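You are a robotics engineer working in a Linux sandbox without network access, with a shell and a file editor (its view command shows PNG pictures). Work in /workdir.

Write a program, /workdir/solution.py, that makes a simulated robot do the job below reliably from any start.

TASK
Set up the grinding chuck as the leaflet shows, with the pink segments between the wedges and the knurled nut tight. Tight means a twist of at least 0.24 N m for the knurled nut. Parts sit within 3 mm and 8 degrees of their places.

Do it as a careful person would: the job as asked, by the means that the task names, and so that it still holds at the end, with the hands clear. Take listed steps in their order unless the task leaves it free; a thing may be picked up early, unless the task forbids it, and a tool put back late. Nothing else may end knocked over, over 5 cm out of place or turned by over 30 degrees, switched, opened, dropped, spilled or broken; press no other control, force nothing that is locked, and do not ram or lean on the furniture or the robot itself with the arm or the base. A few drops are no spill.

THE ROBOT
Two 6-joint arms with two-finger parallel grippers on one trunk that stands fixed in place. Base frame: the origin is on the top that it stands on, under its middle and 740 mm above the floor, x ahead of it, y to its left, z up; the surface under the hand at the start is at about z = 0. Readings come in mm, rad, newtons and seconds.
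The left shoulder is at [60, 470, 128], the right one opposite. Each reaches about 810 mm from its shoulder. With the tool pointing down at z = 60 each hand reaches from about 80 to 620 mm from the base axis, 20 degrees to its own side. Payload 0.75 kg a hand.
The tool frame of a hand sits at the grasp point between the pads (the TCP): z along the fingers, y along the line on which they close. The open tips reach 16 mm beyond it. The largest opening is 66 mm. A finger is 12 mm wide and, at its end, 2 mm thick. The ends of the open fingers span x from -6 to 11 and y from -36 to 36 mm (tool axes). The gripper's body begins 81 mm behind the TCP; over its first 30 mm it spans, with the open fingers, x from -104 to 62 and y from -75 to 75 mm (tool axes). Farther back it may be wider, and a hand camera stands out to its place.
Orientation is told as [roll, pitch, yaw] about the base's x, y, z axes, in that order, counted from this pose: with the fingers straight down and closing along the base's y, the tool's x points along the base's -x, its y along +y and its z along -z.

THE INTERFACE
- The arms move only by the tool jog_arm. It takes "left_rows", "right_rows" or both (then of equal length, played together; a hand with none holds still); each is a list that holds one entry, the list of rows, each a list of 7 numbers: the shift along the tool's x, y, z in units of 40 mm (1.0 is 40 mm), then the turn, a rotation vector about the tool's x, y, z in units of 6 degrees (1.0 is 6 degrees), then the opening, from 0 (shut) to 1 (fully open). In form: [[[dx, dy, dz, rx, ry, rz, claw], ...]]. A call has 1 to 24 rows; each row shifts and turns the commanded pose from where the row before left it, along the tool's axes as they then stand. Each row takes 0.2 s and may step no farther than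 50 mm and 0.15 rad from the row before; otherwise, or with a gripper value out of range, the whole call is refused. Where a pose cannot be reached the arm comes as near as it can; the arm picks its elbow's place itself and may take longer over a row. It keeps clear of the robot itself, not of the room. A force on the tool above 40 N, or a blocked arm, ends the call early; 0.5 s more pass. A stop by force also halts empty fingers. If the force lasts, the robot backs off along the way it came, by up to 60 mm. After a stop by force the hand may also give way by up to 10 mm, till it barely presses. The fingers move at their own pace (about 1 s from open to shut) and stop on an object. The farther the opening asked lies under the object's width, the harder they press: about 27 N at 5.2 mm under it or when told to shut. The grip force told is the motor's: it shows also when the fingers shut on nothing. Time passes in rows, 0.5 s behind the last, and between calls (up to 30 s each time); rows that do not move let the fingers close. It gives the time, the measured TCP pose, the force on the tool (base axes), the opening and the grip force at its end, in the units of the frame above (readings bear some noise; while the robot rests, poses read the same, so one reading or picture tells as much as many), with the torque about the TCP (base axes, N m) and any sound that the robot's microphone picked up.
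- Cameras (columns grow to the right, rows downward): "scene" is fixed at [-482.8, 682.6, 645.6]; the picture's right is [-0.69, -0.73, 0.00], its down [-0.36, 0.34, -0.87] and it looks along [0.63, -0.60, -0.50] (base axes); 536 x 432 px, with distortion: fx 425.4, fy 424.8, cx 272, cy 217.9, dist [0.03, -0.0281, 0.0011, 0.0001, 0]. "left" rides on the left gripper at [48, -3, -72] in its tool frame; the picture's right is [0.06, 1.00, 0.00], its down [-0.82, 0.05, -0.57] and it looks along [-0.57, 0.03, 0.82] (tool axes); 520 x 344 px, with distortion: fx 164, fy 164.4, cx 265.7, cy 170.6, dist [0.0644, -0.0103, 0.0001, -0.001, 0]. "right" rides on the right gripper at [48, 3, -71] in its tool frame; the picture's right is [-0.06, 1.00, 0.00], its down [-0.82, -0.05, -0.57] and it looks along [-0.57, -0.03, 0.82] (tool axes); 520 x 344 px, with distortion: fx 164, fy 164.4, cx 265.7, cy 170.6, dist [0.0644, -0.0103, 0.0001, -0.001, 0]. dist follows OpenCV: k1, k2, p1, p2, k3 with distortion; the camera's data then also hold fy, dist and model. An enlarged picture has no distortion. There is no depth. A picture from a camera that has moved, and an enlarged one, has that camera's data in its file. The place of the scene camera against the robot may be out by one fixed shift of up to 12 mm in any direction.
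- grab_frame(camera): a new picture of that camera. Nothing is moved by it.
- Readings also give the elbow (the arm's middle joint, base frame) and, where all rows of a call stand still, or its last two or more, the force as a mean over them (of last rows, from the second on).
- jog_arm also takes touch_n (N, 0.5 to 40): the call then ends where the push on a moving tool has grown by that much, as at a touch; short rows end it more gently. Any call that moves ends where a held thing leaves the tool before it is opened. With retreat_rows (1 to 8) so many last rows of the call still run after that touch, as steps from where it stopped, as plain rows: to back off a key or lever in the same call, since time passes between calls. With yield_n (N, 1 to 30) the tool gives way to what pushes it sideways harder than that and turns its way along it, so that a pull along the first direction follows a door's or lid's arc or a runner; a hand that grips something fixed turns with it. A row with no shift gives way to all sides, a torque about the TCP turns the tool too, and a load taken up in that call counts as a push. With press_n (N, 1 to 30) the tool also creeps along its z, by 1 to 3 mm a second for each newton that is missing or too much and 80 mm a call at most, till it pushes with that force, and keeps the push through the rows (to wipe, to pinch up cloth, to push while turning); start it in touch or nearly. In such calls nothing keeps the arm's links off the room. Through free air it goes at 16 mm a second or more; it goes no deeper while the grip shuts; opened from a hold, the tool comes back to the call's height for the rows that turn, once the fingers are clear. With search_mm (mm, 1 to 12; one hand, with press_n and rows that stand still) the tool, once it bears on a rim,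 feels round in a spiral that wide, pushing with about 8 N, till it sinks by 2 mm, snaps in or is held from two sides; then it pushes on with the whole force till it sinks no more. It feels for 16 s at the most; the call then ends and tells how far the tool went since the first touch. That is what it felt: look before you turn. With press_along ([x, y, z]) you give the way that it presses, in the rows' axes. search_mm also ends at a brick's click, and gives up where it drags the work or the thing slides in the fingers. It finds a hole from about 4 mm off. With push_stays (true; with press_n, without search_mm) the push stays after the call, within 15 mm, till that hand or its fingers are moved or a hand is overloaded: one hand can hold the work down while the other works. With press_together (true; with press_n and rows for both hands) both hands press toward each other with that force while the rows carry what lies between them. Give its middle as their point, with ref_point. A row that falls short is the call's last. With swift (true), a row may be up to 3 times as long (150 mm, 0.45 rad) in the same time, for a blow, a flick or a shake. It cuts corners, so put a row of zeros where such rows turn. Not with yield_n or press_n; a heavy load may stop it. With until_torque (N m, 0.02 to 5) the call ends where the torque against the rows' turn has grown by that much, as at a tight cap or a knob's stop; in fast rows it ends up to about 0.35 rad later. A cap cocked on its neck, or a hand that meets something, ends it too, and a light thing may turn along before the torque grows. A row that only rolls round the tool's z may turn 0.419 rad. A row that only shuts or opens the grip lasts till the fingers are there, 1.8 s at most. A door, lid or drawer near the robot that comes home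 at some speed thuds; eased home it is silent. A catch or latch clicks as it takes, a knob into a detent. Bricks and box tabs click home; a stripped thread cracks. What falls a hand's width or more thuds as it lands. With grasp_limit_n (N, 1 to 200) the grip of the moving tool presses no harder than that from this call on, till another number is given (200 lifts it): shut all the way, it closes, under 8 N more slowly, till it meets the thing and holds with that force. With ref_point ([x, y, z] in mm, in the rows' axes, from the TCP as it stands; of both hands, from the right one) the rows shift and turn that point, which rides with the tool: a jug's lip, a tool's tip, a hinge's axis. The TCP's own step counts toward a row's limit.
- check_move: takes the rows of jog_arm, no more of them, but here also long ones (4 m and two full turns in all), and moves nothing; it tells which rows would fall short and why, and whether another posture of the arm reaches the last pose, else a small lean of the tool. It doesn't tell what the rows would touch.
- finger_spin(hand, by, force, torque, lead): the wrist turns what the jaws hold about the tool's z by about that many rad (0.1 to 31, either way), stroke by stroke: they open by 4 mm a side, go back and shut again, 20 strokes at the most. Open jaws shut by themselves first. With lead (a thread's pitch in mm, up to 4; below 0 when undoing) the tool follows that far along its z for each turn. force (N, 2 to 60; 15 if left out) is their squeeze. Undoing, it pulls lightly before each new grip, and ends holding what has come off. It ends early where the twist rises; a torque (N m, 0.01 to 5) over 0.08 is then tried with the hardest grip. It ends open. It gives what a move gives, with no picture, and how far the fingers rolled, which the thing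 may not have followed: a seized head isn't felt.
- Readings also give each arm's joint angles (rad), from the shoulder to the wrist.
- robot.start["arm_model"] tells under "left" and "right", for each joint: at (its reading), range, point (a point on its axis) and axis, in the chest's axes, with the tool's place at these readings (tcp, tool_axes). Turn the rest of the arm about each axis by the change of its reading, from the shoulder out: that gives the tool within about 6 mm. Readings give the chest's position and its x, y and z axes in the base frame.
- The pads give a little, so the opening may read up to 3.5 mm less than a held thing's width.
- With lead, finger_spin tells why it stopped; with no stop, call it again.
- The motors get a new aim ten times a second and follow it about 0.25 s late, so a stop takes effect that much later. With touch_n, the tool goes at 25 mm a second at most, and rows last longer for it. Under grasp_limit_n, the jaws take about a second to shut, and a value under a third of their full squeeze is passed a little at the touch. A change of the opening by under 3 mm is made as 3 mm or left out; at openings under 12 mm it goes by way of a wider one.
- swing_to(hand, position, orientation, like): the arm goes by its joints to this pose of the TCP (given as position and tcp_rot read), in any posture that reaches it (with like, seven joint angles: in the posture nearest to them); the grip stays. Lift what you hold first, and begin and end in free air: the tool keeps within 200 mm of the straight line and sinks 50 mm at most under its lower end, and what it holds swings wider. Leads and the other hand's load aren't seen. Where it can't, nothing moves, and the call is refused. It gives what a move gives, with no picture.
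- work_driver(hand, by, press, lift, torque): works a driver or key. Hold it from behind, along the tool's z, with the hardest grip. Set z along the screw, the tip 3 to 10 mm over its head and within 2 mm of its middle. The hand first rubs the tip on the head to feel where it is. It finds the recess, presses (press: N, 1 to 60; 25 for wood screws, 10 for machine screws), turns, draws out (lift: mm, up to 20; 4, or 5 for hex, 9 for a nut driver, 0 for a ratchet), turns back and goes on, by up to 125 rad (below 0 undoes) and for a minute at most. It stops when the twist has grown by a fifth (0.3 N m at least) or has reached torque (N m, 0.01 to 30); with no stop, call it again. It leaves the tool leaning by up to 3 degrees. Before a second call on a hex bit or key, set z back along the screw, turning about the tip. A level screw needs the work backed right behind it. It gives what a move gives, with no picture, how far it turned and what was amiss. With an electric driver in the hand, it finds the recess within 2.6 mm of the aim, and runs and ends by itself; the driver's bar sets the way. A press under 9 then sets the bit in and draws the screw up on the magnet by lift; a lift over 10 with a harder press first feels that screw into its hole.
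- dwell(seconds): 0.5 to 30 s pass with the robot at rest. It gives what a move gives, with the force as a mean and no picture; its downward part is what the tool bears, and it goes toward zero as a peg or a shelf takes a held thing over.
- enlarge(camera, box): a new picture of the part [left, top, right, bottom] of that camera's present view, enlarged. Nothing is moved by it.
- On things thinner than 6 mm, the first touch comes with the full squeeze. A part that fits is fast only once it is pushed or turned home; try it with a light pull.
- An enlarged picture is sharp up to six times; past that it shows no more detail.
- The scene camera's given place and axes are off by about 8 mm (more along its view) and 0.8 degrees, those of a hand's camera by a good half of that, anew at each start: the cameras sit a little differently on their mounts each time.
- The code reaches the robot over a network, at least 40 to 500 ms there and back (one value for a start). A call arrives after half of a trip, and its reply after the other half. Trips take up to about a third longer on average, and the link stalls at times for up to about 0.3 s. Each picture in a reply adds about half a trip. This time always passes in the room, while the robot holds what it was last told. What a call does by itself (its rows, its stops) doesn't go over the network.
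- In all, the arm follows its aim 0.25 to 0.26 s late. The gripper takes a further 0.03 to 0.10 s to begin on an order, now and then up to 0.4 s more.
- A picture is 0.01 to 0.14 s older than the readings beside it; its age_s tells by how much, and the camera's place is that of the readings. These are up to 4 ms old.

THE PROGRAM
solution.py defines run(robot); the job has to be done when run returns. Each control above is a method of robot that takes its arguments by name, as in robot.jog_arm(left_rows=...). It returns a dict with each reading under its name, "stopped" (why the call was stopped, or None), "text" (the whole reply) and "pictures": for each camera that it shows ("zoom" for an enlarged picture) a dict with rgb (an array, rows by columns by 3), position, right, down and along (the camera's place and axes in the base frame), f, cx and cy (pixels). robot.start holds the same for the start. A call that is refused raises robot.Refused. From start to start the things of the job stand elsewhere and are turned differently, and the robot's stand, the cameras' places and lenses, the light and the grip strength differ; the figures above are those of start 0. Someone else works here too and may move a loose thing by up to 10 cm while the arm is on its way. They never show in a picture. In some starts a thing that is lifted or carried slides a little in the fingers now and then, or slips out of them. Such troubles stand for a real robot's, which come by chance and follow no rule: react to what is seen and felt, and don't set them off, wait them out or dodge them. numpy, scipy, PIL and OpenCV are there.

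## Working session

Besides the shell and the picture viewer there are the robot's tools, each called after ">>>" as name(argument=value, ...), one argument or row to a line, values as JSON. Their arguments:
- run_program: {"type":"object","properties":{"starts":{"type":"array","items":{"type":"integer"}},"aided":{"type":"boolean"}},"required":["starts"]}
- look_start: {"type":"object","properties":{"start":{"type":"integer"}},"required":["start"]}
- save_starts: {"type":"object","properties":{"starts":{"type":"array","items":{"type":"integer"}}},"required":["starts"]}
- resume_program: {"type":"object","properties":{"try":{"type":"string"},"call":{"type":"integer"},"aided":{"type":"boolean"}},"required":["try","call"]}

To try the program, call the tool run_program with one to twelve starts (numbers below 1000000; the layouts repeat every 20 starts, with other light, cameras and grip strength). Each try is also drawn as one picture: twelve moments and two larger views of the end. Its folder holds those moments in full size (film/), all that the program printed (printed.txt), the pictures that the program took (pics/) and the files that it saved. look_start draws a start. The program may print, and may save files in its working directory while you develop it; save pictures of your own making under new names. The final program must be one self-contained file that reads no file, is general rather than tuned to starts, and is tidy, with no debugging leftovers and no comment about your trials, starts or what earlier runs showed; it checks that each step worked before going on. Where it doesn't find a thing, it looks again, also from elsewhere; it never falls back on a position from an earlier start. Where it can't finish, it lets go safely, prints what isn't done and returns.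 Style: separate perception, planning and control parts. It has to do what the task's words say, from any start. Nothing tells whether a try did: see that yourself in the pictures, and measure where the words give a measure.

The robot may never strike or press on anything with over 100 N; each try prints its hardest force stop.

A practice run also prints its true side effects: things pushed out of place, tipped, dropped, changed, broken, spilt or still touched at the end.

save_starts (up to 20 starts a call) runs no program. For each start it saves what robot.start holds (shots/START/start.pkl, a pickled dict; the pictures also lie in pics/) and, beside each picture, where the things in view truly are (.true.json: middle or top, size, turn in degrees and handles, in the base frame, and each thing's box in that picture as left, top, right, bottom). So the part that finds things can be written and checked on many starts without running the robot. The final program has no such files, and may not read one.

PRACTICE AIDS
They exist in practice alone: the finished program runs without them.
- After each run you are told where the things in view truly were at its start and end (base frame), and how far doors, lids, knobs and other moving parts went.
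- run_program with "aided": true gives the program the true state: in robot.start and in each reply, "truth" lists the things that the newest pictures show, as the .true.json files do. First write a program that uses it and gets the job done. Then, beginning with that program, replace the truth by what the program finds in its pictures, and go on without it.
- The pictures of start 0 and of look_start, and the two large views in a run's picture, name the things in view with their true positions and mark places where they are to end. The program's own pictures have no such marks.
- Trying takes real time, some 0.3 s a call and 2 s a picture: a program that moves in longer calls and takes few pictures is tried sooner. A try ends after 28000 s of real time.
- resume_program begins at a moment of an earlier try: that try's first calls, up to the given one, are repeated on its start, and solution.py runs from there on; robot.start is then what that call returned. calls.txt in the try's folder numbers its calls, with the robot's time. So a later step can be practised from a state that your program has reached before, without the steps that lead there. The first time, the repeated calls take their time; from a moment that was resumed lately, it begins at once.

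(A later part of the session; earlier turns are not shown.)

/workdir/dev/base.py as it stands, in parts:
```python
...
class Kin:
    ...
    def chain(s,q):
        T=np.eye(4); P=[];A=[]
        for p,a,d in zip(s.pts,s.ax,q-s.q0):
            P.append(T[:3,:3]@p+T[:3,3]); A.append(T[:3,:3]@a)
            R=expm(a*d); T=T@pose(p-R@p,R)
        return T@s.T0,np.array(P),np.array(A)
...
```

```bash
cd /workdir && rm -rf runs/002_start0/pics runs/003_start0/pics runs/004_start*/pics && mkdir -p src && cat > src/a_geometry.py <<'E'
"""Set up the grinding chuck: six wedges, six segments, star clamp, washer and knurled nut.

Lengths are in mm and poses are 4x4 matrices in the base frame unless a name says otherwise.
The arms read their pose badly, so each one is first calibrated against the chuck with its own
camera. Every grasp and insertion is then aimed from a close picture and checked afterwards.
"""
import itertools

import cv2
import numpy as np
from scipy.ndimage import gaussian_filter1d
from scipy.spatial.transform import Rotation


class Trouble(Exception):
    """A step did not work out as planned."""


# ------------------------------------------------------------------------------------ geometry

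FINGERS_DOWN = np.diag([-1.0, 1.0, -1.0])
UP = np.array([0.0, 0.0, 1.0])
NO_TRIANGLES = np.zeros((0, 3, 3))


def pose(position=(0, 0, 0), rotation=np.eye(3)):
    T = np.eye(4)
    T[:3, :3], T[:3, 3] = rotation, position
    return T


def turn(vector):
    return cv2.Rodrigues(np.asarray(vector, float))[0]


def twist(d):
    return pose(d[:3], turn(d[3:]))


def untwist(T):
    return np.r_[T[:3, 3], Rotation.from_matrix(T[:3, :3]).as_rotvec()]


def inv(T):
    return pose(-T[:3, :3].T @ T[:3, 3], T[:3, :3].T)


def apply(T, points):
    return points @ T[:3, :3].T + T[:3, 3]


def unit(v):
    return v / np.maximum(np.linalg.norm(v, axis=-1, keepdims=True), 1e-9)


def squared(matrix):
    u, _, vt = np.linalg.svd(matrix)
    return u @ vt


def yawed(degrees, position=(0, 0, 0)):
    return pose(position, turn(UP * np.radians(degrees)))


def pitched(degrees):
    return pose(rotation=turn([0, np.radians(degrees), 0]))


def raised(T, height):
    return pose(UP * height) @ T


def hand_down(position, yaw, pitch=0.0):
    return yawed(yaw, position) @ pose(rotation=FINGERS_DOWN) @ pitched(pitch)


def yaw_of(T):
    return np.degrees(np.arctan2(T[1, 0], T[0, 0]))


def lean_of(T):
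    return np.degrees(np.arccos(min(1.0, abs(T[2, 2]))))


def apart(A, B):
    return np.linalg.norm(A[:2, 3] - B[:2, 3])
E
cat > src/b_models.py <<'E'


# -------------------------------------------------------------------------------------- models
# A loft is a stack of equally long rings of points; neighbouring rings span a band of faces.

def level(outline, z):
    return np.c_[outline, np.full(len(outline), z)]


def lathe(profile, sides=32, centre=(0, 0)):
    angles = np.arange(sides) * 2 * np.pi / sides
    circle = np.c_[np.cos(angles), np.sin(angles)]
    return np.array([level(circle * r + centre, z) for r, z in profile])


def capped(*rings):
    return np.array([rings[0] * 0 + rings[0].mean(0), *rings, rings[-1] * 0 + rings[-1].mean(0)])


def prism(outline, height, chamfer=0.0):
    if not chamfer:
        return capped(level(outline, 0), level(outline, height))
    along = unit(np.roll(outline, -1, 0) - outline)
    inward = np.c_[-along[:, 1], along[:, 0]]
    before = np.roll(inward, 1, 0)
    inner = outline + chamfer * (inward + before) / (1 + (inward * before).sum(1))[:, None]
    return capped(level(inner, 0), level(outline, chamfer), level(outline, height - chamfer), level(inner, height))


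def rectangle(x0, x1, y0, y1):
    return np.array([[x0, y0], [x1, y0], [x1, y1], [x0, y1]], float)


def sector(inner_half, outer_half, sag, facets):
    y = np.linspace(-outer_half, outer_half, facets + 1)
    return np.vstack([[-10.5, -inner_half], np.c_[10 - sag * (y / outer_half) ** 2, y], [-10.5, inner_half]])


def collar(radius, height, bore):
    return lathe([(bore, height / 2), (bore, 1), (bore + 1, 0), (radius - 0.6, 0), (radius, 0.6),
                  (radius, height - 0.6), (radius - 0.6, height), (bore + 1, height), (bore, height - 1),
                  (bore, height / 2)])


class Outline:
    """Points strung along lines, to be matched with edges in pictures."""

    def __init__(self, starts, ends, step):
        length = np.linalg.norm(ends - starts, axis=1)
        count = np.maximum(1, np.round(length / step)).astype(int)
        self.line = np.repeat(np.arange(len(count)), count)
        share = np.concatenate([(np.arange(c) + 0.5) / c for c in count])[:, None]
        self.points = starts[self.line] * (1 - share) + ends[self.line] * share
        self.tangent = unit(ends - starts)[self.line]
        self.weight = np.minimum(1, length / count / step)[self.line]
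        self.triangles = NO_TRIANGLES

    def facing(self, eye):
        return np.arange(len(self.points))


class Solid(Outline):
    """Lofts whose creases and silhouettes show as edges; decals add edges but hide nothing."""

    def __init__(self, lofts, step, decals=()):
        triangles, edges = [], []
        for index, loft in enumerate([*lofts, *decals]):
            after = np.roll(loft, -1, 1)
            normal = unit(np.cross(after[1:] - loft[:-1], loft[1:] - after[:-1]))
            if index < len(lofts):
                triangles += [np.stack(corners, 2).reshape(-1, 3, 3) for corners in
                              ((loft[:-1], after[:-1], after[1:]), (loft[:-1], after[1:], loft[1:]))]
            edges += [np.stack(edge, 2).reshape(-1, 4, 3) for edge in
                      ((loft[1:-1], after[1:-1], normal[:-1], normal[1:]),
                       (loft[:-1], loft[1:], normal, np.roll(normal, 1, 1)))]
        edges = np.vstack(edges)
        bend = (edges[:, 2] * edges[:, 3]).sum(1)
        real = (np.linalg.norm(edges[:, 1] - edges[:, 0], axis=1) > 0.2) & (bend < 0.9999)
        super().__init__(edges[real, 0], edges[real, 1], step)
        self.normals, self.sharp = edges[real, 2:][self.line], bend[real][self.line] < 0.85
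        triangles = np.vstack(triangles)
        area = np.linalg.norm(np.cross(*(triangles[:, 1:] - triangles[:, :1]).swapaxes(0, 1)), axis=1)
        self.triangles = triangles[area > 1e-6]
        self.corners = np.unique(self.triangles.reshape(-1, 3).round(3), axis=0)

    def facing(self, eye):
        a, b = (((eye - self.points)[:, None] * self.normals).sum(2) > 0).T
        return np.flatnonzero((a ^ b) | (a & self.sharp))


def chuck_solid():
    body = lathe([(0, 0), (78, 0), (78, 22.4), (77.4, 23), (72, 23), (70.5, 21.5), (70.5, 13), (48.5, 13),
                  (48.5, 21.5), (47, 23), (0, 23)], 48)
    stud = lathe([(4.9, 23), (4.9, 65.4), (4.05, 67.3), (0, 67.3)], 16)
    pins = [lathe([(3.05, 13), (3.05, 26.3), (2.15, 28), (0, 28)], 16, apply(yawed(a), np.array([60, 0, 0]))[:2])
            for a in range(30, 360, 60)]
    return Solid([body, stud, *pins], 2.5)


def star_solid():
    root = np.arcsin(8.05 / 32)
    web = np.linspace(root, np.pi / 3 - root, 5)
    arm = level(np.vstack([[[62, -8.05], [66, -4.05], [66, 4.05], [62, 8.05]], 32 * np.c_[np.cos(web), np.sin(web)]]), 0)
    plate = np.vstack([apply(yawed(a), arm)[:, :2] for a in range(0, 360, 60)])
    hub = lathe([(16, 4), (15, 4), (15, 15.4), (14.4, 16), (6.5, 16), (5.5, 15), (5.5, 4)])
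    return Solid([prism(plate, 4), hub], 2.0)


def wedge_solid():
    mouth = [(5.55, 22), (4.55, 22), (3.33, 20.8), (3.33, 20.7)]
    return Solid([prism(sector(10.85, 15, 1.62, 6), 22, 1.2)], 1.0,
                 [lathe(mouth, 20), lathe([(r, 22 - z) for r, z in mouth[::-1]], 20)])


def finger_outline(gap):
    """Silhouette of both fingertips in the hand's frame."""
    tip = np.array([[-9.44, 2.2, -5.15], [-1.65, 0, 16.85], [8.45, 0, 16.85], [8.45, 1.58, 16.85], [12.76, 11.68, -5.15]])
    both = [(tip + [0, gap / 2, 0]) * [1, side, 1] for side in (1, -1)]
    return Outline(np.vstack([t[:-1] for t in both]), np.vstack([t[1:] for t in both]), 0.7)


def finger_triangles(gap):
    """A hull round the fingers and their rail, in the hand's frame: what they hide from the camera."""
    lofts = [capped(level(rectangle(-30, 22, -80, 80), -100), level(rectangle(-30, 22, -80, 80), -60))]
    for side in (1, -1):
        for base, end in (((-30, 25, -0.5, 38), (-3.5, 9.5, -0.5, 3, 17.7)), ((-22, 37, 2, 33), (-22, 31, 2, 31, -37))):
            rings = [level((rectangle(*box[:4]) + [0, gap / 2])[::side] * [1, side], z) for box, z in ((base, -62), (end, end[4]))]
            lofts.append(capped(*rings))
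    return Solid(lofts, 100).triangles


CHUCK = chuck_solid()
WEDGE = wedge_solid()
SEGMENT = Solid([prism(sector(15.15, 20.5, 3.05, 8), 64, 1.8)], 1.5)
STAR = star_solid()
WASHER = Solid([collar(12, 8, 5.54)], 1.0)
NUT = Solid([collar(16, 15, 5.33)], 1.0)
TIP = 16.85
E
cat > src/c_fit.py <<'E'


# ------------------------------------------------------------------- perception: model fitting

class Picture:
    """One enlarged, and so undistorted, picture."""

    def __init__(self, data):
        self.rgb = data["rgb"]
        self.f = np.array([data["f"], data.get("fy", data["f"])], float)
        self.centre = np.array([data["cx"], data["cy"]]) - 0.5
        self.size = np.array(self.rgb.shape[1::-1])
        r, g, b = np.moveaxis(np.log(self.rgb.astype(np.float32) + 20), 2, 0)
        self.tones = np.dstack([(r + g + b) / 3, 1.2 * (r - b), 0.7 * (r + b - 2 * g)])

    def project(self, points):
        return points[..., :2] / np.maximum(points[..., 2:], 1.0) * self.f + self.centre

    def holds(self, pixels, border):
        return ((pixels > border) & (pixels < self.size - 1 - border)).all(-1)

    def sample(self, pixels, image=None):
        pixels = pixels.astype(np.float32)
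        return cv2.remap(self.tones if image is None else image, pixels[..., 0], pixels[..., 1], cv2.INTER_LINEAR,
                         borderMode=cv2.BORDER_REPLICATE)

    def edges_across(self, pixels, along, reach, blur):
        """Offsets and strengths of the five best edges found square to each piece of line."""
        across = np.c_[-along[:, 1], along[:, 0]]
        half = int(np.ceil(reach + 2 * blur + 1))
        steps = np.arange(-half, half + 1.0)
        grid = pixels[:, None] + steps[:, None] * across[:, None]
        profile = sum(self.sample(grid + k * max(1, 0.8 * blur) * along[:, None]) for k in range(-2, 3)) / 5
        slope = np.linalg.norm(gaussian_filter1d(profile, blur, axis=1, order=1, mode="nearest"), axis=2)
        slope *= 2.5 * np.sqrt(blur * blur + 0.6) * self.holds(grid, 1)
        a, b, c = slope[:, :-2], slope[:, 1:-1], slope[:, 2:]
        peaks = np.where((b > a) & (b >= c) & (a > 0) & (c > 0) & (np.abs(steps[1:-1]) <= reach), b, 0)
        best = np.argsort(-peaks, 1)[:, :5]
        a, b, c, peaks = (np.take_along_axis(x, best, 1) for x in (a, b, c, peaks))
        return across, steps[1:-1][best] + (peaks > 0) * 0.5 * (a - c) / np.minimum(a - 2 * b + c, -1e-9), peaks


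class Shot:
    """The pictures that a hand's camera took from one place, sharpest first."""

    def __init__(self, pictures, joints, gap, calibration):
        self.pictures = sorted(pictures, key=lambda p: -p.f[0])
        self.joints, self.gap, self.calibration = joints, gap, calibration
        self.fingers = finger_triangles(gap)
        self.update()

    def update(self):
        self.hand = self.calibration.hand(self.joints)
        self.camera = self.hand @ self.calibration.mount

    def sees(self, points):
        """Which of these points of the room lie in a picture and not behind the fingers."""
        local = apply(inv(self.camera), points)
        inside = np.any([p.holds(p.project(local), 3) for p in self.pictures], 0) & (local[:, 2] > 10)
        inside[inside] = ~hidden(local[inside], apply(inv(self.calibration.mount), self.fingers))
        return inside


def hidden(points, triangles, slack=2.0):
    """Which points lie behind a triangle; all in the camera's frame."""
    if not len(triangles) or not len(points):
        return np.zeros(len(points), bool)
    a, b, c = triangles.swapaxes(0, 1)
    dual = np.stack([np.cross(b, c), np.cross(c, a), np.cross(a, b)])
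    volume = (dual[0] * a).sum(1)
    front = volume < -1e-6
    dual = (dual[:, front] / volume[front, None]).astype(np.float32)
    nearer = (points * (1 - slack / np.linalg.norm(points, axis=1))[:, None]).astype(np.float32)
    u, v, w = (nearer @ d.T for d in dual)
    return ((u >= 0) & (v >= 0) & (w >= 0) & (u + v + w > 1)).any(1)


def visible_points(shot, shape, T, blockers):
    to_camera = inv(shot.camera)
    chosen = shape.facing((inv(T) @ shot.camera)[:3, 3])
    if not len(shape.triangles):
        return chosen
    chosen = chosen[shot.sees(apply(T, shape.points[chosen]))]
    triangles = apply(to_camera, np.vstack([apply(T, shape.triangles), blockers]))
    return chosen[~hidden(apply(to_camera @ T, shape.points[chosen]), triangles)]


class Match:
    """The edges in one picture that may belong to some points of a shape; scale is their doubt in rad."""

    def __init__(self, shot, picture, shape, chosen, T, scale):
        self.picture, self.to_camera, self.points = picture, inv(shot.camera), shape.points[chosen]
        local = apply(self.to_camera @ T, self.points)
        pixels = picture.project(local)
        along = picture.project(apply(self.to_camera @ T, self.points + 0.1 * shape.tangent[chosen])) - pixels
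        self.sigma = max(0.7, scale * picture.f[0])
        self.across, offsets, strength = picture.edges_across(
            pixels, unit(along), max(3, 3.5 * scale * picture.f[0]), max(0.8, 0.35 * scale * picture.f[0]))
        self.places = (pixels * self.across).sum(1)[:, None] + offsets
        self.trust = strength ** 2 / (strength ** 2 + 0.06 ** 2) * np.sqrt(strength / (strength + 0.1))
        foreshortening = np.linalg.norm(along, axis=1) * local[:, 2] / (0.1 * picture.f[0])
        self.weight = shape.weight[chosen] * np.minimum(1, 1.3 * foreshortening)

    def equations(self, T):
        """Normal equations for a small move of the shape in its own frame, and how well it agrees now."""
        T = self.to_camera @ T
        local = apply(T, self.points)
        misses = self.places - (self.picture.project(local) * self.across).sum(1)[:, None]
        belief = self.trust * np.exp(-0.5 * (misses / self.sigma) ** 2)
        total = belief.sum(1)
        miss = (belief * misses).sum(1) / (total + 1e-12)
        slope = self.across * self.picture.f / local[:, 2:]
        shift = np.c_[slope, -(slope * local[:, :2]).sum(1) / local[:, 2]] @ T[:3, :3]
        J = np.c_[shift, np.cross(self.points, shift)]
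        weighted = J * (total / (total + 0.15) * self.weight / (2 * self.sigma) ** 2)[:, None]
        return weighted.T @ J, weighted.T @ miss, belief.max(1) @ self.weight


class Fit:
    """A shape's pose, the share of its edges that were found, their number, and the pose's information."""

    def __init__(self, T, score=0.0, support=0.0, information=None):
        self.pose, self.score, self.support, self.information = T, score, support, information


def doubt(x, y, z, roll, pitch, yaw):
    """Information matrix for standard deviations in mm and degrees along a shape's own axes."""
    return np.diag(1 / np.r_[x, y, z, np.radians([roll, pitch, yaw])] ** 2)


def fit(shots, shape, T, prior, scales, blockers=NO_TRIANGLES, anchor=None):
    """Pull a shape onto the edges in the shots, coarse to fine (scales in mrad), tied to anchor by prior."""
    anchor = T if anchor is None else anchor
    result = Fit(T)
    for scale in scales:
        matches = []
        for shot in shots:
            chosen = visible_points(shot, shape, T, blockers)
            for picture in shot.pictures:
                inside = picture.holds(picture.project(apply(inv(shot.camera) @ T, shape.points[chosen])), 4)
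                if inside.any():
                    matches.append(Match(shot, picture, shape, chosen[inside], T, scale / 1000))
                chosen = chosen[~inside]
        if not matches:
            return Fit(T)
        for _ in range(5):
            H, b, agreement = (sum(terms) for terms in zip(*(m.equations(T) for m in matches)))
            T = T @ twist(1.3 * np.linalg.solve(H + prior, b + prior @ untwist(inv(T) @ anchor)))
        support = sum(m.weight.sum() for m in matches)
        result = Fit(T, agreement / support, support, H)
    return result


def best_fit(shots, shape, guesses, prior, coarse, fine, blockers=NO_TRIANGLES, anchor=None, keep=2):
    """Fit all guesses coarsely, the most promising ones finely, and give the best."""
    rough = [(fit(shots, shape, T, prior, coarse, blockers, anchor), T if anchor is None else anchor) for T in guesses]
    rough.sort(key=lambda pair: -pair[0].score)
    return max((fit(shots, shape, f.pose, prior, fine, blockers, a) for f, a in rough[:keep]), key=lambda f: f.score)
E
cat > src/e_arm.py <<'E'


# ---------------------------------------------------------------- kinematics and calibration

JOINTS = [0, 1, 3, 4, 5, 6]


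class Chain:
    """An arm's kinematics as its motors read them."""

    def __init__(self, start, side):
        model, chest = start["arm_model"][side], np.round(start["chest position"])
        self.rest, self.limits = np.array(model["at"])[JOINTS], np.array(model["range"])[JOINTS]
        self.pivots, self.axes = np.array(model["point"])[JOINTS] + chest, unit(np.array(model["axis"])[JOINTS])
        self.tool = pose(model["tcp"] + chest, squared(np.array(model["tool_axes"]).T))

    def links(self, joints):
        R, p, pivots, axes = np.eye(3), np.zeros(3), [], []
        for pivot, axis, angle in zip(self.pivots, self.axes, joints - self.rest):
            pivots.append(R @ pivot + p)
            axes.append(R @ axis)
            R = R @ turn(axis * angle)
            p = pivots[-1] - R @ pivot
        return pose(p, R) @ self.tool, np.array(pivots), np.array(axes)

    def forward(self, joints):
        return self.links(joints)[0]

    def jacobian(self, joints):
        T, pivots, axes = self.links(joints)
        return T, np.vstack([np.cross(axes, T[:3, 3] - pivots).T, axes.T])

    def inverse(self, target, joints):
        """Joint angles for a tool pose, found from a posture near it; None if there are none."""
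        for _ in range(40):
            T, J = self.jacobian(joints)
            error = untwist(inv(T) @ target).reshape(2, 3) @ T[:3, :3].T
            step = np.linalg.lstsq(J, error.ravel(), rcond=None)[0]
            joints = joints + step * min(1, 0.4 / max(np.abs(step).max(), 1e-9))
            if np.abs(step).max() < 1e-5:
                return joints
        return None

    def posture(self, target):
        """Elbow-up joint angles for a tool pose, with the wrist roll inside its range."""
        wrist = apply(target, np.array([0, 0, -200.0])) - self.pivots[0]
        guess = np.array([np.arctan2(wrist[1], wrist[0]), 0, 1.8, 0, 1.4, 0])
        offset = inv(self.forward(guess)) @ target
        guess[5] = np.arctan2(offset[1, 0], offset[0, 0])
        joints = self.inverse(target, guess)
        if joints is not None:
            joints[5] = (joints[5] + np.pi) % (2 * np.pi) - np.pi
        return joints


class Calibration:
    """Where an arm's hand and camera truly are: a shifted base, joint offsets and a shifted camera."""

    SIGMA = np.r_[[3.0] * 3, [0.03] * 6, [7.0] * 3, [0.015] * 3]

    def __init__(self, chain, nominal_mount):
        self.chain, self.nominal_mount, self.values = chain, nominal_mount, np.zeros(15)
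        self.chuck_sights, self.finger_sights = [], []

    @property
    def mount(self):
        return self.nominal_mount @ twist(self.values[9:])

    def hand(self, joints):
        return pose(self.values[:3]) @ self.chain.forward(joints + self.values[3:9])

    def joints(self, hand, near=None):
        target = pose(-self.values[:3]) @ hand
        joints = self.chain.posture(target) if near is None else self.chain.inverse(target, near + self.values[3:9])
        return None if joints is None else joints - self.values[3:9]

    @staticmethod
    def sight(shot, found, floor):
        """A fit as the camera saw it, with a matrix that turns a pose error into standard deviations."""
        covariance = np.linalg.inv(found.information + doubt(*[50] * 6)) + np.linalg.inv(floor)
        return shot.joints, inv(shot.camera) @ found.pose, np.linalg.cholesky(np.linalg.inv(covariance)).T

    def misses(self, chuck):
        mount = self.mount
        return ([scale @ untwist(inv(self.hand(joints) @ mount @ seen) @ chuck) for joints, seen, scale in self.chuck_sights]
                + [scale @ untwist(inv(mount @ seen)) for _, seen, scale in self.finger_sights])


def adjust(calibrations, chuck):
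    """Make the arms' calibrations and the chuck's place on the table agree with all sights; gives that place."""
    def residuals(x):
        rows = []
        for calibration, values in zip(calibrations, x[3:].reshape(len(calibrations), -1)):
            calibration.values = values
            misses = calibration.misses(yawed(x[2], [x[0], x[1], 0]))
            rows += [m / (1 + m @ m / 25) ** 0.25 for m in misses] + [values / Calibration.SIGMA]
        return np.concatenate(rows)

    x = np.concatenate([chuck[:2, 3], [yaw_of(chuck)], *(c.values for c in calibrations)])
    steps = 1e-4 * np.concatenate([np.ones(3), *[Calibration.SIGMA] * len(calibrations)])
    for _ in range(6):
        now = residuals(x)
        J = np.array([residuals(x + step) - now for step in np.diag(steps)]).T
        x = x - steps * np.linalg.lstsq(J, now, rcond=None)[0]
    residuals(x)
    return yawed(x[2], [x[0], x[1], 0])


# ------------------------------------------------------------------------------------- control

FULL_GAP = 65.9


class Friction:
    """How far each joint's command must lead the joint for it to move: a running estimate."""

    def __init__(self):
        self.state = np.zeros((6, 2))
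        self.covariance = np.tile(np.diag([0.004, 0.002]) ** 2, (6, 1, 1))

    def lead(self, chain, joints, way):
        tool, pivots, _ = chain.links(joints)
        reach = np.linalg.norm(tool[:2, 3] - pivots[0, :2])
        band = np.array([2.8, 4 + 0.03 * reach, 7, 2, 3, 3.5]) / 1000
        return self.state[:, 0] + way * np.maximum(band + self.state[:, 1], 0.3 * band)

    def learn(self, way, shortfall, travel):
        self.covariance += np.diag([0.0004, 0.0002]) ** 2 + min(1, travel) * np.diag([0.004, 0.002]) ** 2
        for j in np.flatnonzero(way):
            h = np.array([1, way[j]])
            gain = self.covariance[j] @ h / (h @ self.covariance[j] @ h + 0.0012 ** 2)
            self.state[j] += gain * shortfall[j]
            self.covariance[j] -= np.outer(gain, h @ self.covariance[j])


class Arm:
    """One arm with its gripper and camera, steered in joint space round the friction of its joints."""

    STILL = np.array([0.4, 0.8, 0.5, 1.0, 1.0, 2.0]) / 1000

    def __init__(self, robot, side):
        self.robot, self.side, self.sign = robot, side, 1 if side == "left" else -1
        self.chain, self.friction = Chain(robot.start, side), Friction()
        self.lens = robot.start["pictures"][side]
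        self.read(robot.start)
        self.calibration = Calibration(self.chain, inv(self.chain.forward(self.joints)) @ self.camera_pose(self.lens))
        self.command, self.claw = self.joints.copy(), min(1.0, self.gap / FULL_GAP)

    @staticmethod
    def camera_pose(data):
        return pose(data["position"], squared(np.array([data["right"], data["down"], data["along"]]).T))

    @property
    def hand(self):
        return self.calibration.hand(self.joints)

    def read(self, reply):
        rotation = Rotation.from_euler("xyz", reply[self.side + "_tcp_rot"]).as_matrix() @ FINGERS_DOWN
        rough = np.array(reply[self.side + "_joint angles"])[JOINTS]
        joints = self.chain.inverse(pose(reply[self.side + "_position"], rotation), rough)
        self.joints = rough if joints is None else joints
        self.gap, self.twist = reply[self.side + "_finger_gap"], reply[self.side + "_moment"][2]
        return reply

    def resync(self):
        """Put the robot's hidden commanded pose where this program believes it to be. Only in free air."""
        T = self.chain.forward(self.joints)
        self.command = self.joints.copy()
        self.read(self.robot.swing_to(
            hand=self.side, position=T[:3, 3].tolist(), like=np.insert(self.joints, 2, 0).tolist(),
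            orientation=Rotation.from_matrix(T[:3, :3] @ FINGERS_DOWN).as_euler("xyz").tolist()))
        self.friction = Friction()

    def play(self, commands, pace, rest=0, **options):
        """Send joint commands as rows of at most pace mm, then rest rows that stand still."""
        rows, T = [], self.chain.forward(self.command)
        for command in commands:
            goal = self.chain.forward(command)
            count = int(max(np.linalg.norm(goal[:3, 3] - T[:3, 3]) / pace, np.linalg.norm(command - self.command) / 0.13)) + 1
            for joints in np.linspace(self.command, command, count + 1)[1:]:
                after = self.chain.forward(joints)
                step = untwist(inv(T) @ after)
                rows.append(np.r_[step[:3] / 40, np.degrees(step[3:]) / 6, self.claw].tolist())
                T = after
            self.command = command
        rows += [[0.0] * 6 + [self.claw]] * rest
        for first in range(0, len(rows), 24):
            reply = self.read(self.robot.jog_arm(**{self.side + "_rows": [rows[first:first + 24]]}, **options))
            if reply["stopped"]:
                self.command = self.joints.copy()
                raise Trouble(f"the {self.side} arm stopped: {reply['stopped']}")
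        return reply

    def follow(self, waypoints, pace=30, learn=True):
        """Move through joint waypoints, each joint's command leading it by its friction."""
        commands, here, way = [], self.joints, None
        for goal in waypoints:
            before, way = way, np.sign(goal - here) * (np.abs(goal - here) > self.STILL)
            if before is None or (way != before).any():
                commands.append(here + self.friction.lead(self.chain, here, way))
            here = np.where(way, goal, here)
            commands.append(here + self.friction.lead(self.chain, here, way))
        travel = np.linalg.norm((here - self.joints)[:5])
        self.play(commands, pace, rest=1)
        if learn:
            self.friction.learn(way, here - self.joints, travel)

    def line(self, target, pace=15, learn=True):
        """Move the hand along a straight line."""
        start, joints, waypoints = self.hand, self.joints, []
        step = untwist(inv(start) @ target)
        for share in np.linspace(0, 1, int(np.linalg.norm(step[:3]) / 25) + 2)[1:]:
            joints = self.calibration.joints(start @ twist(share * step), joints)
            if joints is None:
                raise Trouble(f"the {self.side} arm cannot reach its target")
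            waypoints.append(joints)
        self.follow(waypoints, pace, learn)

    def miss(self, target, point):
        """How far a point of the hand (its frame) is from its target: sideways, upward, and in degrees."""
        shift = apply(self.hand, point) - apply(target, point)
        return np.linalg.norm(shift[:2]), shift[2], np.degrees(np.linalg.norm(untwist(inv(target) @ self.hand)[3:]))

    def settle(self, target, sideways=0.6, upward=1.0, point=np.array([0, 0, TIP])):
        """Correct the hand's pose till it is within these bounds; tells whether it came within twice of them."""
        for _ in range(8):
            aside, above, turned = self.miss(target, point)
            if aside < sideways and abs(above) < upward and turned < 0.8:
                return True
            self.line(target)
        aside, above, _ = self.miss(target, point)
        return aside < 2 * sideways and abs(above) < 2 * upward

    def grip(self, gap, rest=3):
        """Open or shut the fingers while the joints stay where they are."""
        self.claw = float(np.clip(gap / FULL_GAP, 0, 1))
        self.play([], 30, rest)

    def box_round(self, points, border):
        """The 3:2 box of the camera's view that shows these points of the room, border rad wider."""
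        local = apply(inv(self.hand @ self.calibration.mount), points)
        ray = local[:, :2] / np.maximum(local[:, 2:], 10)
        r2 = np.minimum((ray * ray).sum(1, keepdims=True), 3)
        pixels = self.lens["f"] * ray * (1 + self.lens["dist"][0] * r2 + self.lens["dist"][1] * r2 * r2)
        pixels += [self.lens["cx"], self.lens["cy"]]
        full = np.array(self.lens["rgb"].shape[1::-1])
        low, high = (np.clip(p, 0, full) for p in (pixels.min(0) - border * self.lens["f"], pixels.max(0) + border * self.lens["f"]))
        size = np.minimum(np.array([1.5, 1]) * max(58, *((high - low) / [1.5, 1])), full)
        corner = np.clip((low + high - size) / 2, 0, full - size)
        return np.r_[corner, corner + size]

    def shoot(self, *boxes):
        pictures = [self.robot.enlarge(camera=self.side, box=[int(v) for v in box])["pictures"]["zoom"] for box in boxes]
        tool = self.camera_pose(pictures[-1]) @ inv(self.calibration.nominal_mount)
        return Shot([Picture(p) for p in pictures], self.joints, self.gap, self.calibration)
E
cat > dev/build.py <<'E'
import glob
def build(out='/workdir/dev/sol.py'):
    open(out,'w').write(''.join(open(f).read() for f in sorted(glob.glob('/workdir/src/*.py'))))
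if __name__=='__main__': build()
E
python3 dev/build.py && cd dev && python3 -c "
import sol,time,pickle
print([len(s.points) for s in (sol.CHUCK,sol.WEDGE,sol.SEGMENT,sol.STAR,sol.NUT)],[len(s.triangles) for s in (sol.CHUCK,sol.WEDGE,sol.SEGMENT,sol.STAR,sol.NUT)])
L=pickle.load(open('../runs/008_start0/log.pkl','rb'))
print({k:v for k,v in L[0]['r']['pictures']['right'].items() if k!='rgb'})
L=pickle.load(open('../runs/006_start0/log.pkl','rb'))
e=[e for e in L if e['kind']=='pics'][0]
for p in e['pics']: print({k:v for k,v in p.items() if k!='rgb'})
print(e['r'])
" | cut -c1-900
```

```text
[3488, 720, 744, 1316, 1472] [1424, 72, 88, 600, 576]
{'position': array([ 254.2, -467.7,  399. ]), 'right': array([ 0.061 ,  0.9981, -0.0028]), 'down': array([ 0.8209, -0.0486,  0.5691]), 'along': array([ 0.5678, -0.037 , -0.8223]), 'f': 164.0, 'cx': 265.7, 'cy': 170.6, 'fy': 164.4, 'dist': array([ 0.0644, -0.0103,  0.0001, -0.001 ,  0.    ]), 'model': 'radial', 'age_s': 0.033}
{'position': array([146.3, 251.9, 231.9]), 'right': array([0.9975, 0.0623, 0.0318]), 'down': array([ 0.0521, -0.9653,  0.2559]), 'along': array([ 0.0466, -0.2536, -0.9662]), 'f': 164.0, 'cx': 265.7, 'cy': 170.6, 'fy': 164.4, 'dist': array([ 0.0644, -0.0103,  0.0001, -0.001 ,  0.    ]), 'model': 'radial', 'age_s': 0.053}
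{'position': array([146.3, 251.9, 231.9]), 'right': array([0.9975, 0.0623, 0.0318]), 'down': array([ 0.0521, -0.9653,  0.2559]), 'along': array([ 0.0466, -0.2536, -0.9662]), 'f': 499.1, 'cx': 276.0, 'cy': 241.8, 'age_s': 0.053}
{'position': array([146.3, 251.8, 231.9]), 'right': array([0.9975, 0.0623, 0.0318]), 'down': array([ 0.0521, -0.9653,  0.256 ]), 'along': array([ 0.0466, -0.2537, -0.9662]), 'f': 1007.1, 'cx': 630.3, 'cy': 356.0, 'age_s': 0.054}
{'position': array([146.3, 251.8, 231.9]), 'right': array([0.9975, 0.0623, 0.0318]), 'down': array([ 0.0521, -0.9653,  0.256 ]), 'along': array([ 0.0466, -0.2537, -0.9662]), 'f': 1008.5, 'cx': -163.2, 'cy': 356.0, 'age_s': 0.044}
{'position': array([146.4, 251.8, 231.9]), 'right': array([0.9975, 0.0623, 0.0318]), 'down': array([ 0.052 , -0.9653,  0.2561]), 'along': array([ 0.0466, -0.2538, -0.9662]), 'f': 174.5, 'cx': 263.7, 'cy': 172.0, 'age_s': 0.044}
{'stopped': None, 'text': "time_s: 5.9\nleft_position: [150.8, 232.1, 147.6]\nleft_tcp_rot: [0.012, 0.356, -1.56]\nleft_contact_force: [-3.1, 10.5, -4.4]\nleft_mean force: [-2.57, 11.79, -4.81]\nleft_moment: [-0.33, -0.02, 0.01]\nleft_finger_gap: 65.9\nleft_grasp_force: 0.1\nleft_joint angles: [1.288, -0.077, 0.0, 1.977, -0.105, 1.583, -0.258]\nleft_elbow: [70.0, 435.0, 432.0]\nright_position: [300.6, -470.0, 326.5]\nright_tcp_rot: [-0.002, 0.007, -0.002]\nright_contact_force: [-1.0, -0.8, -1.4]\nright_mean force: [-1.15, 0.09, -0.59]\nright_moment: [0.0, 0.0, -0.04]\nright_finger_gap: 65.9\nright_grasp_force: 0.1\nright_joint angles: [0.002, -0.335, 0.0, 1.583, -0.002, 1.901, 0.002]\nright_elbow: [17.9, -469.8, 431.2]\nleft joints allow a turn about the tool's z of: [2.793, -3.316]\nchest position: [-0.1, 0.1, 128.0]\nchest axes: [[1.0, 0.0, 0.0], [0.0, 1.0, 0.0], [0.0, 0.0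, 1.0]]", 'ti
```

```bash
cd /workdir && sed -i '/tool = self.camera_pose(pictures\[-1\])/d' src/e_arm.py && python3 dev/build.py && cat > dev/rec.py <<'E'
"""Recording proxy and replay for development."""
import pickle, cv2, numpy as np, time
def pack(r):
    r=dict(r)
    if r.get('pictures'): r['pictures']={k:dict(p,rgb=cv2.imencode('.webp',p['rgb'],[cv2.IMWRITE_WEBP_QUALITY,101])[1] if LOSSLESS=='webp' else cv2.imencode('.png',p['rgb'],[cv2.IMWRITE_PNG_COMPRESSION,1])[1]) for k,p in r['pictures'].items()}
    return r
LOSSLESS='png'
def unpack(r):
    r=dict(r)
    if r.get('pictures'): r['pictures']={k:dict(p,rgb=cv2.imdecode(p['rgb'],cv2.IMREAD_COLOR)) for k,p in r['pictures'].items()}
    return r
class Recorder:
    def __init__(s,robot):
        s._r=robot; s.start=robot.start; s.Refused=robot.Refused; s.log=[('start',{},pack(robot.start))]; s.notes=[]; s.truth=robot.start.get('truth'); s.now=0
    def note(s,kind,**d): s.notes.append(dict(d,kind=kind,call=len(s.log)-1))
    def __getattr__(s,name):
        f=getattr(s._r,name)
        def call(**k):
            try: r=f(**k)
            except s.Refused as e: s.log.append((name,k,str(e))); raise
            s.log.append((name,k,pack(r))); s.truth=r.get('truth',s.truth); s.now=r.get('time_s',s.now); s.reply=r; return r
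        return call
    def save(s): pickle.dump((s.log,s.notes),open('log.pkl','wb'))
class Diverged(BaseException): pass
class Replay:
    class Refused(Exception): pass
    def __init__(s,path,strict=True):
        s.log,s.old=pickle.load(open(path,'rb')); s.start=unpack(s.log[0][2]); s.i=0; s.notes=[]; s.strict=strict; s.now=0; s.truth=None
    def note(s,kind,**d): s.notes.append(dict(d,kind=kind,call=s.i))
    def __getattr__(s,name):
        def call(**k):
            s.i+=1
            if s.i>=len(s.log) or s.log[s.i][0]!=name: raise Diverged(f'call {s.i}: {name}')
            r=s.log[s.i][2]
            if isinstance(r,str): raise s.Refused(r)
            s.now=r.get('time_s',s.now); s.reply=r; s.truth=r.get('truth',s.truth)
            return unpack(r)
        return call
E
cat > dev/x1.py <<'E'
from sol import *
import sol
def hook(robot):
    old=Arm.follow
    def follow(self,waypoints,pace=30,learn=True):
        q0=self.joints.copy(); c0=self.command.copy(); old(self,waypoints,pace,learn)
        robot.note('follow',side=self.side,q0=q0,c0=c0,way=np.array(waypoints),q=self.joints.copy(),c=self.command.copy(),state=self.friction.state.copy(),pace=pace)
    Arm.follow=follow
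def run(robot,servo=True):
    hook(robot); shots={}
    arms=[Arm(robot,s) for s in('right','left')]
    go=lambda a,T:a.follow([a.calibration.joints(T)])
    for a in arms:
        a.line(hand_down([200,a.sign*380,250],0),30); go(a,hand_down([175,a.sign*340,250],-a.sign*90)); a.resync()
    for a in arms:
        S=shots[a.side]=dict(fingers=[],survey=[],chuck=[])
        for i,y in enumerate((340,200,62)):
            go(a,hand_down([175,a.sign*y,250],-a.sign*90))
            S['survey'].append(a.shoot([70,0,265,130],[255,0,450,130]))
            if i<2:
                for g in ((65.9,30) if i==0 else (30,65.9)):
                    a.grip(g)
                    S['fingers'].append(a.shoot(a.box_round(apply(a.hand,finger_outline(a.gap).points),0.1)))
        C=pose([165,0,0]); az=np.degrees(np.arctan2(*(C[:2,3]-a.chain.pivots[0,:2])[::-1]))
        for dy,z,back,pitch,roll in [(0,170,30,0,0),(-50,115,30,0,8),(-100,150,20,10,0),(-150,115,30,0,-8),(-20,115,30,-10,0),(50,150,30,0,8),(100,115,20,10,0),(150,130,30,0,-8)]:
            T=hand_down([165,0,z],az+dy)@pose([-back,0,0],turn(np.radians([roll,pitch,0])))
            go(a,T); S['chuck'].append(a.shoot([130,0,390,173]))
        if servo:
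            rng=np.random.default_rng(1)
            for k in range(4):
                p=rng.uniform([110,-60,110],[220,60,130]); yaw=az+rng.uniform(-150,150)
                go(a,hand_down(p+[0,0,40],yaw))
                for dz in (0,-20):
                    T=hand_down(p+[0,0,dz]+np.r_[rng.normal(0,1.5,2),0],yaw); n=len(robot.notes); a.line(T); ok=a.settle(T)
                    print(a.side,dz,len(robot.notes)-n,ok,np.round(a.miss(T,np.array([0,0,TIP])),2))
                out=[]
                for dz in range(3):
                    T=raised(T,-5); a.line(T); out.append(np.round(a.miss(T,np.array([0,0,TIP]))[:2],1).tolist())
                print('   steps',out)
                a.line(raised(T,70))
        go(a,hand_down([175,a.sign*340,250],-a.sign*90))
    return arms,shots
E
cat > solution.py <<'E'
import sys; sys.path.insert(0,'/workdir/dev')
import rec, x1
def run(robot):
    r=rec.Recorder(robot)
    try: x1.run(r)
    finally: r.save()
E
```

```text
(no output)
```

>>> run_program(
  starts=[1,3],
  aided=true,
)

```text
start 1: the program ran to its end; ended at 302 s after 179 calls; force stops 0; side effects: none; picture: runs/009_start1/film.png
truly, at the start (base frame, mm): steel wedge middle [25.0, -90.0, 11.0], turned 26.0 degrees; grinding segment middle [160.0, 134.0, 32.0], turned 19.0 degrees; steel wedge middle [187.0, -215.0, 11.0], turned -12.0 degrees; grinding segment middle [45.0, 116.0, 32.0], turned 2.0 degrees; steel wedge middle [45.0, -332.0, 11.0], turned 36.0 degrees; grinding segment middle [33.0, 320.0, 32.0], turned -68.0 degrees; steel wedge middle [192.0, -164.0, 11.0], turned 142.0 degrees; grinding segment middle [105.0, 179.0, 32.0], turned -23.0 degrees; steel wedge middle [196.0, -271.0, 11.0], turned 13.0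 degrees; grinding segment middle [43.0, 262.0, 32.0], turned 115.0 degrees; steel wedge middle [204.0, -338.0, 11.0], turned 19.0 degrees; grinding segment middle [110.0, 344.0, 32.0], turned -117.0 degrees; star clamp middle [247.0, 347.0, 8.0], turned -14.0 degrees; thick washer middle [256.0, -141.0, 4.0], turned 59.0 degrees; knurled nut middle [292.0, -280.0, 8.0], turned -110.0 degrees
truly, at the end (base frame, mm): steel wedge middle [25.0, -90.0, 11.0], turned 26.0 degrees; grinding segment middle [160.0, 134.0, 32.0], turned 19.0 degrees; steel wedge middle [187.0, -215.0, 11.0], turned -12.0 degrees; grinding segment middle [45.0, 116.0, 32.0], turned 2.0 degrees; steel wedge middle [45.0, -332.0, 11.0], turned 36.0 degrees; grinding segment middle [33.0, 320.0, 32.0], turned -68.0 degrees; steel wedge middle [192.0, -164.0, 11.0], turned 142.0 degrees; grinding segment middle [105.0, 179.0, 32.0], turned -23.0 degrees; steel wedge middle [196.0, -271.0, 11.0], turned 13.0 degrees; grinding segment middle [43.0, 262.0, 32.0], turned 115.0 degrees; steel wedge middle [204.0, -338.0, 11.0], turned 19.0 degrees; grinding segment middle [110.0, 344.0, 32.0], turned -117.0 degrees; star clamp middle [247.0, 347.0, 8.0], turned -14.0 degrees; thick washer middle [256.0, -141.0, 4.0], turned 59.0 degrees; knurled nut middle [292.0, -280.0, 8.0], turned -110.0 degrees; chuck body middle [165.0, 0.0, 34.0], turned -90.0 degrees
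right 0 1 True [ 0.54 -0.98  0.16]
right -20 2 True [ 0.45 -0.78  0.35]
   steps [[0.4, 2.1], [0.7, 3.1], [0.5, -0.3]]
right 0 7 True [ 0.17 -0.07  0.17]
right -20 1 True [ 0.53 -0.57  0.21]
   steps [[0.3, -0.1], [0.4, 1.0], [0.8, -0.7]]
right 0 5 True [ 0.43 -0.67  0.26]
right -20 9 True [0.56 0.33 0.26]
   steps [[0.2, 0.8], [0.7, 0.5], [0.0, -0.6]]
right 0 2 True [ 0.4  -0.72  0.17]
right -20 4 True [0.3  0.88 0.13]
   steps [[0.4, -1.6], [0.9, -0.1], [1.2, -3.5]]
left 0 3 True [0.13 0.12 0.23]
left -20 2 True [ 0.52 -0.98  0.13]
   steps [[0.6, 0.7], [1.0, -0.3], [0.5, 0.5]]
left 0 3 True [ 0.36 -0.17  0.19]
left -20 4 True [0.24 0.73 0.04]
   steps [[0.5, -0.9], [0.5, 0.9], [0.7, 1.9]]
left 0 4 True [0.57 0.13 0.19]
left -20 2 True [0.22 0.23 0.03]
   steps [[0.3, -3.3], [0.9, 0.8], [0.5, -0.5]]
left 0 9 True [0.51 0.08 0.12]
left -20 7 True [0.26 0.18 0.16]
   steps [[1.3, 1.4], [0.2, 0.2], [1.0, 0.3]]

start 3: the program ran to its end; ended at 326 s after 178 calls; force stops 0; side effects: none; picture: runs/009_start3/film.png
truly, at the start (base frame, mm): steel wedge middle [55.0, -144.0, 11.0], turned -160.0 degrees; grinding segment middle [170.0, 174.0, 32.0], turned 32.0 degrees; steel wedge middle [75.0, -236.0, 11.0], turned 115.0 degrees; grinding segment middle [9.0, 208.0, 32.0], turned 23.0 degrees; steel wedge middle [21.0, -283.0, 11.0], turned 5.0 degrees; grinding segment middle [134.0, 349.0, 32.0], turned -32.0 degrees; steel wedge middle [139.0, -169.0, 11.0], turned 35.0 degrees; grinding segment middle [18.0, 104.0, 32.0], turned -41.0 degrees; steel wedge middle [198.0, -276.0, 11.0], turned -1.0 degrees; grinding segment middle [104.0, 181.0, 32.0], turned -8.0 degrees; steel wedge middle [200.0, -325.0, 11.0], turned 2.0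 degrees; grinding segment middle [-11.0, 282.0, 32.0], turned -20.0 degrees; star clamp middle [309.0, 345.0, 8.0], turned 99.0 degrees; thick washer middle [-12.0, -88.0, 4.0], turned 11.0 degrees; knurled nut middle [222.0, -189.0, 8.0], turned -87.0 degrees; leaflet middle [372.0, 2.0, 133.0], turned -90.0 degrees
truly, at the end (base frame, mm): steel wedge middle [55.0, -144.0, 11.0], turned -160.0 degrees; grinding segment middle [170.0, 174.0, 32.0], turned 32.0 degrees; steel wedge middle [75.0, -236.0, 11.0], turned 115.0 degrees; grinding segment middle [9.0, 208.0, 32.0], turned 23.0 degrees; steel wedge middle [21.0, -283.0, 11.0], turned 5.0 degrees; grinding segment middle [134.0, 349.0, 32.0], turned -32.0 degrees; steel wedge middle [139.0, -169.0, 11.0], turned 35.0 degrees; grinding segment middle [18.0, 104.0, 32.0], turned -41.0 degrees; steel wedge middle [198.0, -276.0, 11.0], turned -1.0 degrees; grinding segment middle [104.0, 181.0, 32.0], turned -8.0 degrees; steel wedge middle [200.0, -325.0, 11.0], turned 2.0 degrees; grinding segment middle [-11.0, 282.0, 32.0], turned -20.0 degrees; star clamp middle [309.0, 345.0, 8.0], turned 99.0 degrees; thick washer middle [-12.0, -88.0, 4.0], turned 11.0 degrees; knurled nut middle [222.0, -189.0, 8.0], turned -87.0 degrees; chuck body middle [165.0, 0.0, 34.0], turned -90.0 degrees
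right 0 9 False [ 1.3  -0.78  0.17]
right -20 2 True [ 0.44 -0.78  0.23]
   steps [[0.4, 1.5], [0.4, -0.4], [0.5, 0.6]]
right 0 6 True [ 0.33 -0.37  0.19]
right -20 1 True [0.53 0.23 0.27]
   steps [[0.5, -0.4], [0.8, 0.6], [0.7, 0.2]]
right 0 2 True [0.32 0.03 0.27]
right -20 1 True [0.24 0.63 0.12]
   steps [[0.4, 0.0], [0.2, -0.9], [0.5, -0.5]]
right 0 6 True [0.12 0.78 0.33]
right -20 5 True [ 0.41 -0.42  0.17]
   steps [[1.1, 1.4], [0.3, 0.7], [0.7, 0.1]]
left 0 4 True [0.54 0.12 0.26]
left -20 2 True [ 0.57 -0.98  0.31]
   steps [[0.7, 0.9], [0.3, -1.3], [0.5, 1.2]]
left 0 3 True [ 0.4  -0.67  0.25]
left -20 8 True [0.53 0.33 0.29]
   steps [[0.5, 0.6], [0.5, -2.4], [0.9, -1.6]]
left 0 1 True [ 0.48 -0.37  0.32]
left -20 7 True [0.34 0.33 0.12]
   steps [[0.5, -0.3], [0.5, 0.4], [0.8, -0.4]]
left 0 1 True [ 0.37 -0.72  0.33]
left -20 5 True [ 0.26 -0.62  0.13]
   steps [[0.7, -0.1], [0.4, 1.2], [0.3, 0.4]]
```

```bash
cd /workdir; cat runs/009_start*/printed.txt; du -sh runs/009*
```

```text
right 0 1 True [ 0.54 -0.98  0.16]
right -20 2 True [ 0.45 -0.78  0.35]
   steps [[0.4, 2.1], [0.7, 3.1], [0.5, -0.3]]
right 0 7 True [ 0.17 -0.07  0.17]
right -20 1 True [ 0.53 -0.57  0.21]
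   steps [[0.3, -0.1], [0.4, 1.0], [0.8, -0.7]]
right 0 5 True [ 0.43 -0.67  0.26]
right -20 9 True [0.56 0.33 0.26]
   steps [[0.2, 0.8], [0.7, 0.5], [0.0, -0.6]]
right 0 2 True [ 0.4  -0.72  0.17]
right -20 4 True [0.3  0.88 0.13]
   steps [[0.4, -1.6], [0.9, -0.1], [1.2, -3.5]]
left 0 3 True [0.13 0.12 0.23]
left -20 2 True [ 0.52 -0.98  0.13]
   steps [[0.6, 0.7], [1.0, -0.3], [0.5, 0.5]]
left 0 3 True [ 0.36 -0.17  0.19]
left -20 4 True [0.24 0.73 0.04]
   steps [[0.5, -0.9], [0.5, 0.9], [0.7, 1.9]]
left 0 4 True [0.57 0.13 0.19]
left -20 2 True [0.22 0.23 0.03]
   steps [[0.3, -3.3], [0.9, 0.8], [0.5, -0.5]]
left 0 9 True [0.51 0.08 0.12]
left -20 7 True [0.26 0.18 0.16]
   steps [[1.3, 1.4], [0.2, 0.2], [1.0, 0.3]]
right 0 9 False [ 1.3  -0.78  0.17]
right -20 2 True [ 0.44 -0.78  0.23]
   steps [[0.4, 1.5], [0.4, -0.4], [0.5, 0.6]]
right 0 6 True [ 0.33 -0.37  0.19]
right -20 1 True [0.53 0.23 0.27]
   steps [[0.5, -0.4], [0.8, 0.6], [0.7, 0.2]]
right 0 2 True [0.32 0.03 0.27]
right -20 1 True [0.24 0.63 0.12]
   steps [[0.4, 0.0], [0.2, -0.9], [0.5, -0.5]]
right 0 6 True [0.12 0.78 0.33]
right -20 5 True [ 0.41 -0.42  0.17]
   steps [[1.1, 1.4], [0.3, 0.7], [0.7, 0.1]]
left 0 4 True [0.54 0.12 0.26]
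left -20 2 True [ 0.57 -0.98  0.31]
   steps [[0.7, 0.9], [0.3, -1.3], [0.5, 1.2]]
left 0 3 True [ 0.4  -0.67  0.25]
left -20 8 True [0.53 0.33 0.29]
   steps [[0.5, 0.6], [0.5, -2.4], [0.9, -1.6]]
left 0 1 True [ 0.48 -0.37  0.32]
left -20 7 True [0.34 0.33 0.12]
   steps [[0.5, -0.3], [0.5, 0.4], [0.8, -0.4]]
left 0 1 True [ 0.37 -0.72  0.33]
left -20 5 True [ 0.26 -0.62  0.13]
   steps [[0.7, -0.1], [0.4, 1.2], [0.3, 0.4]]
22M	runs/009_start1
24M	runs/009_start3
```

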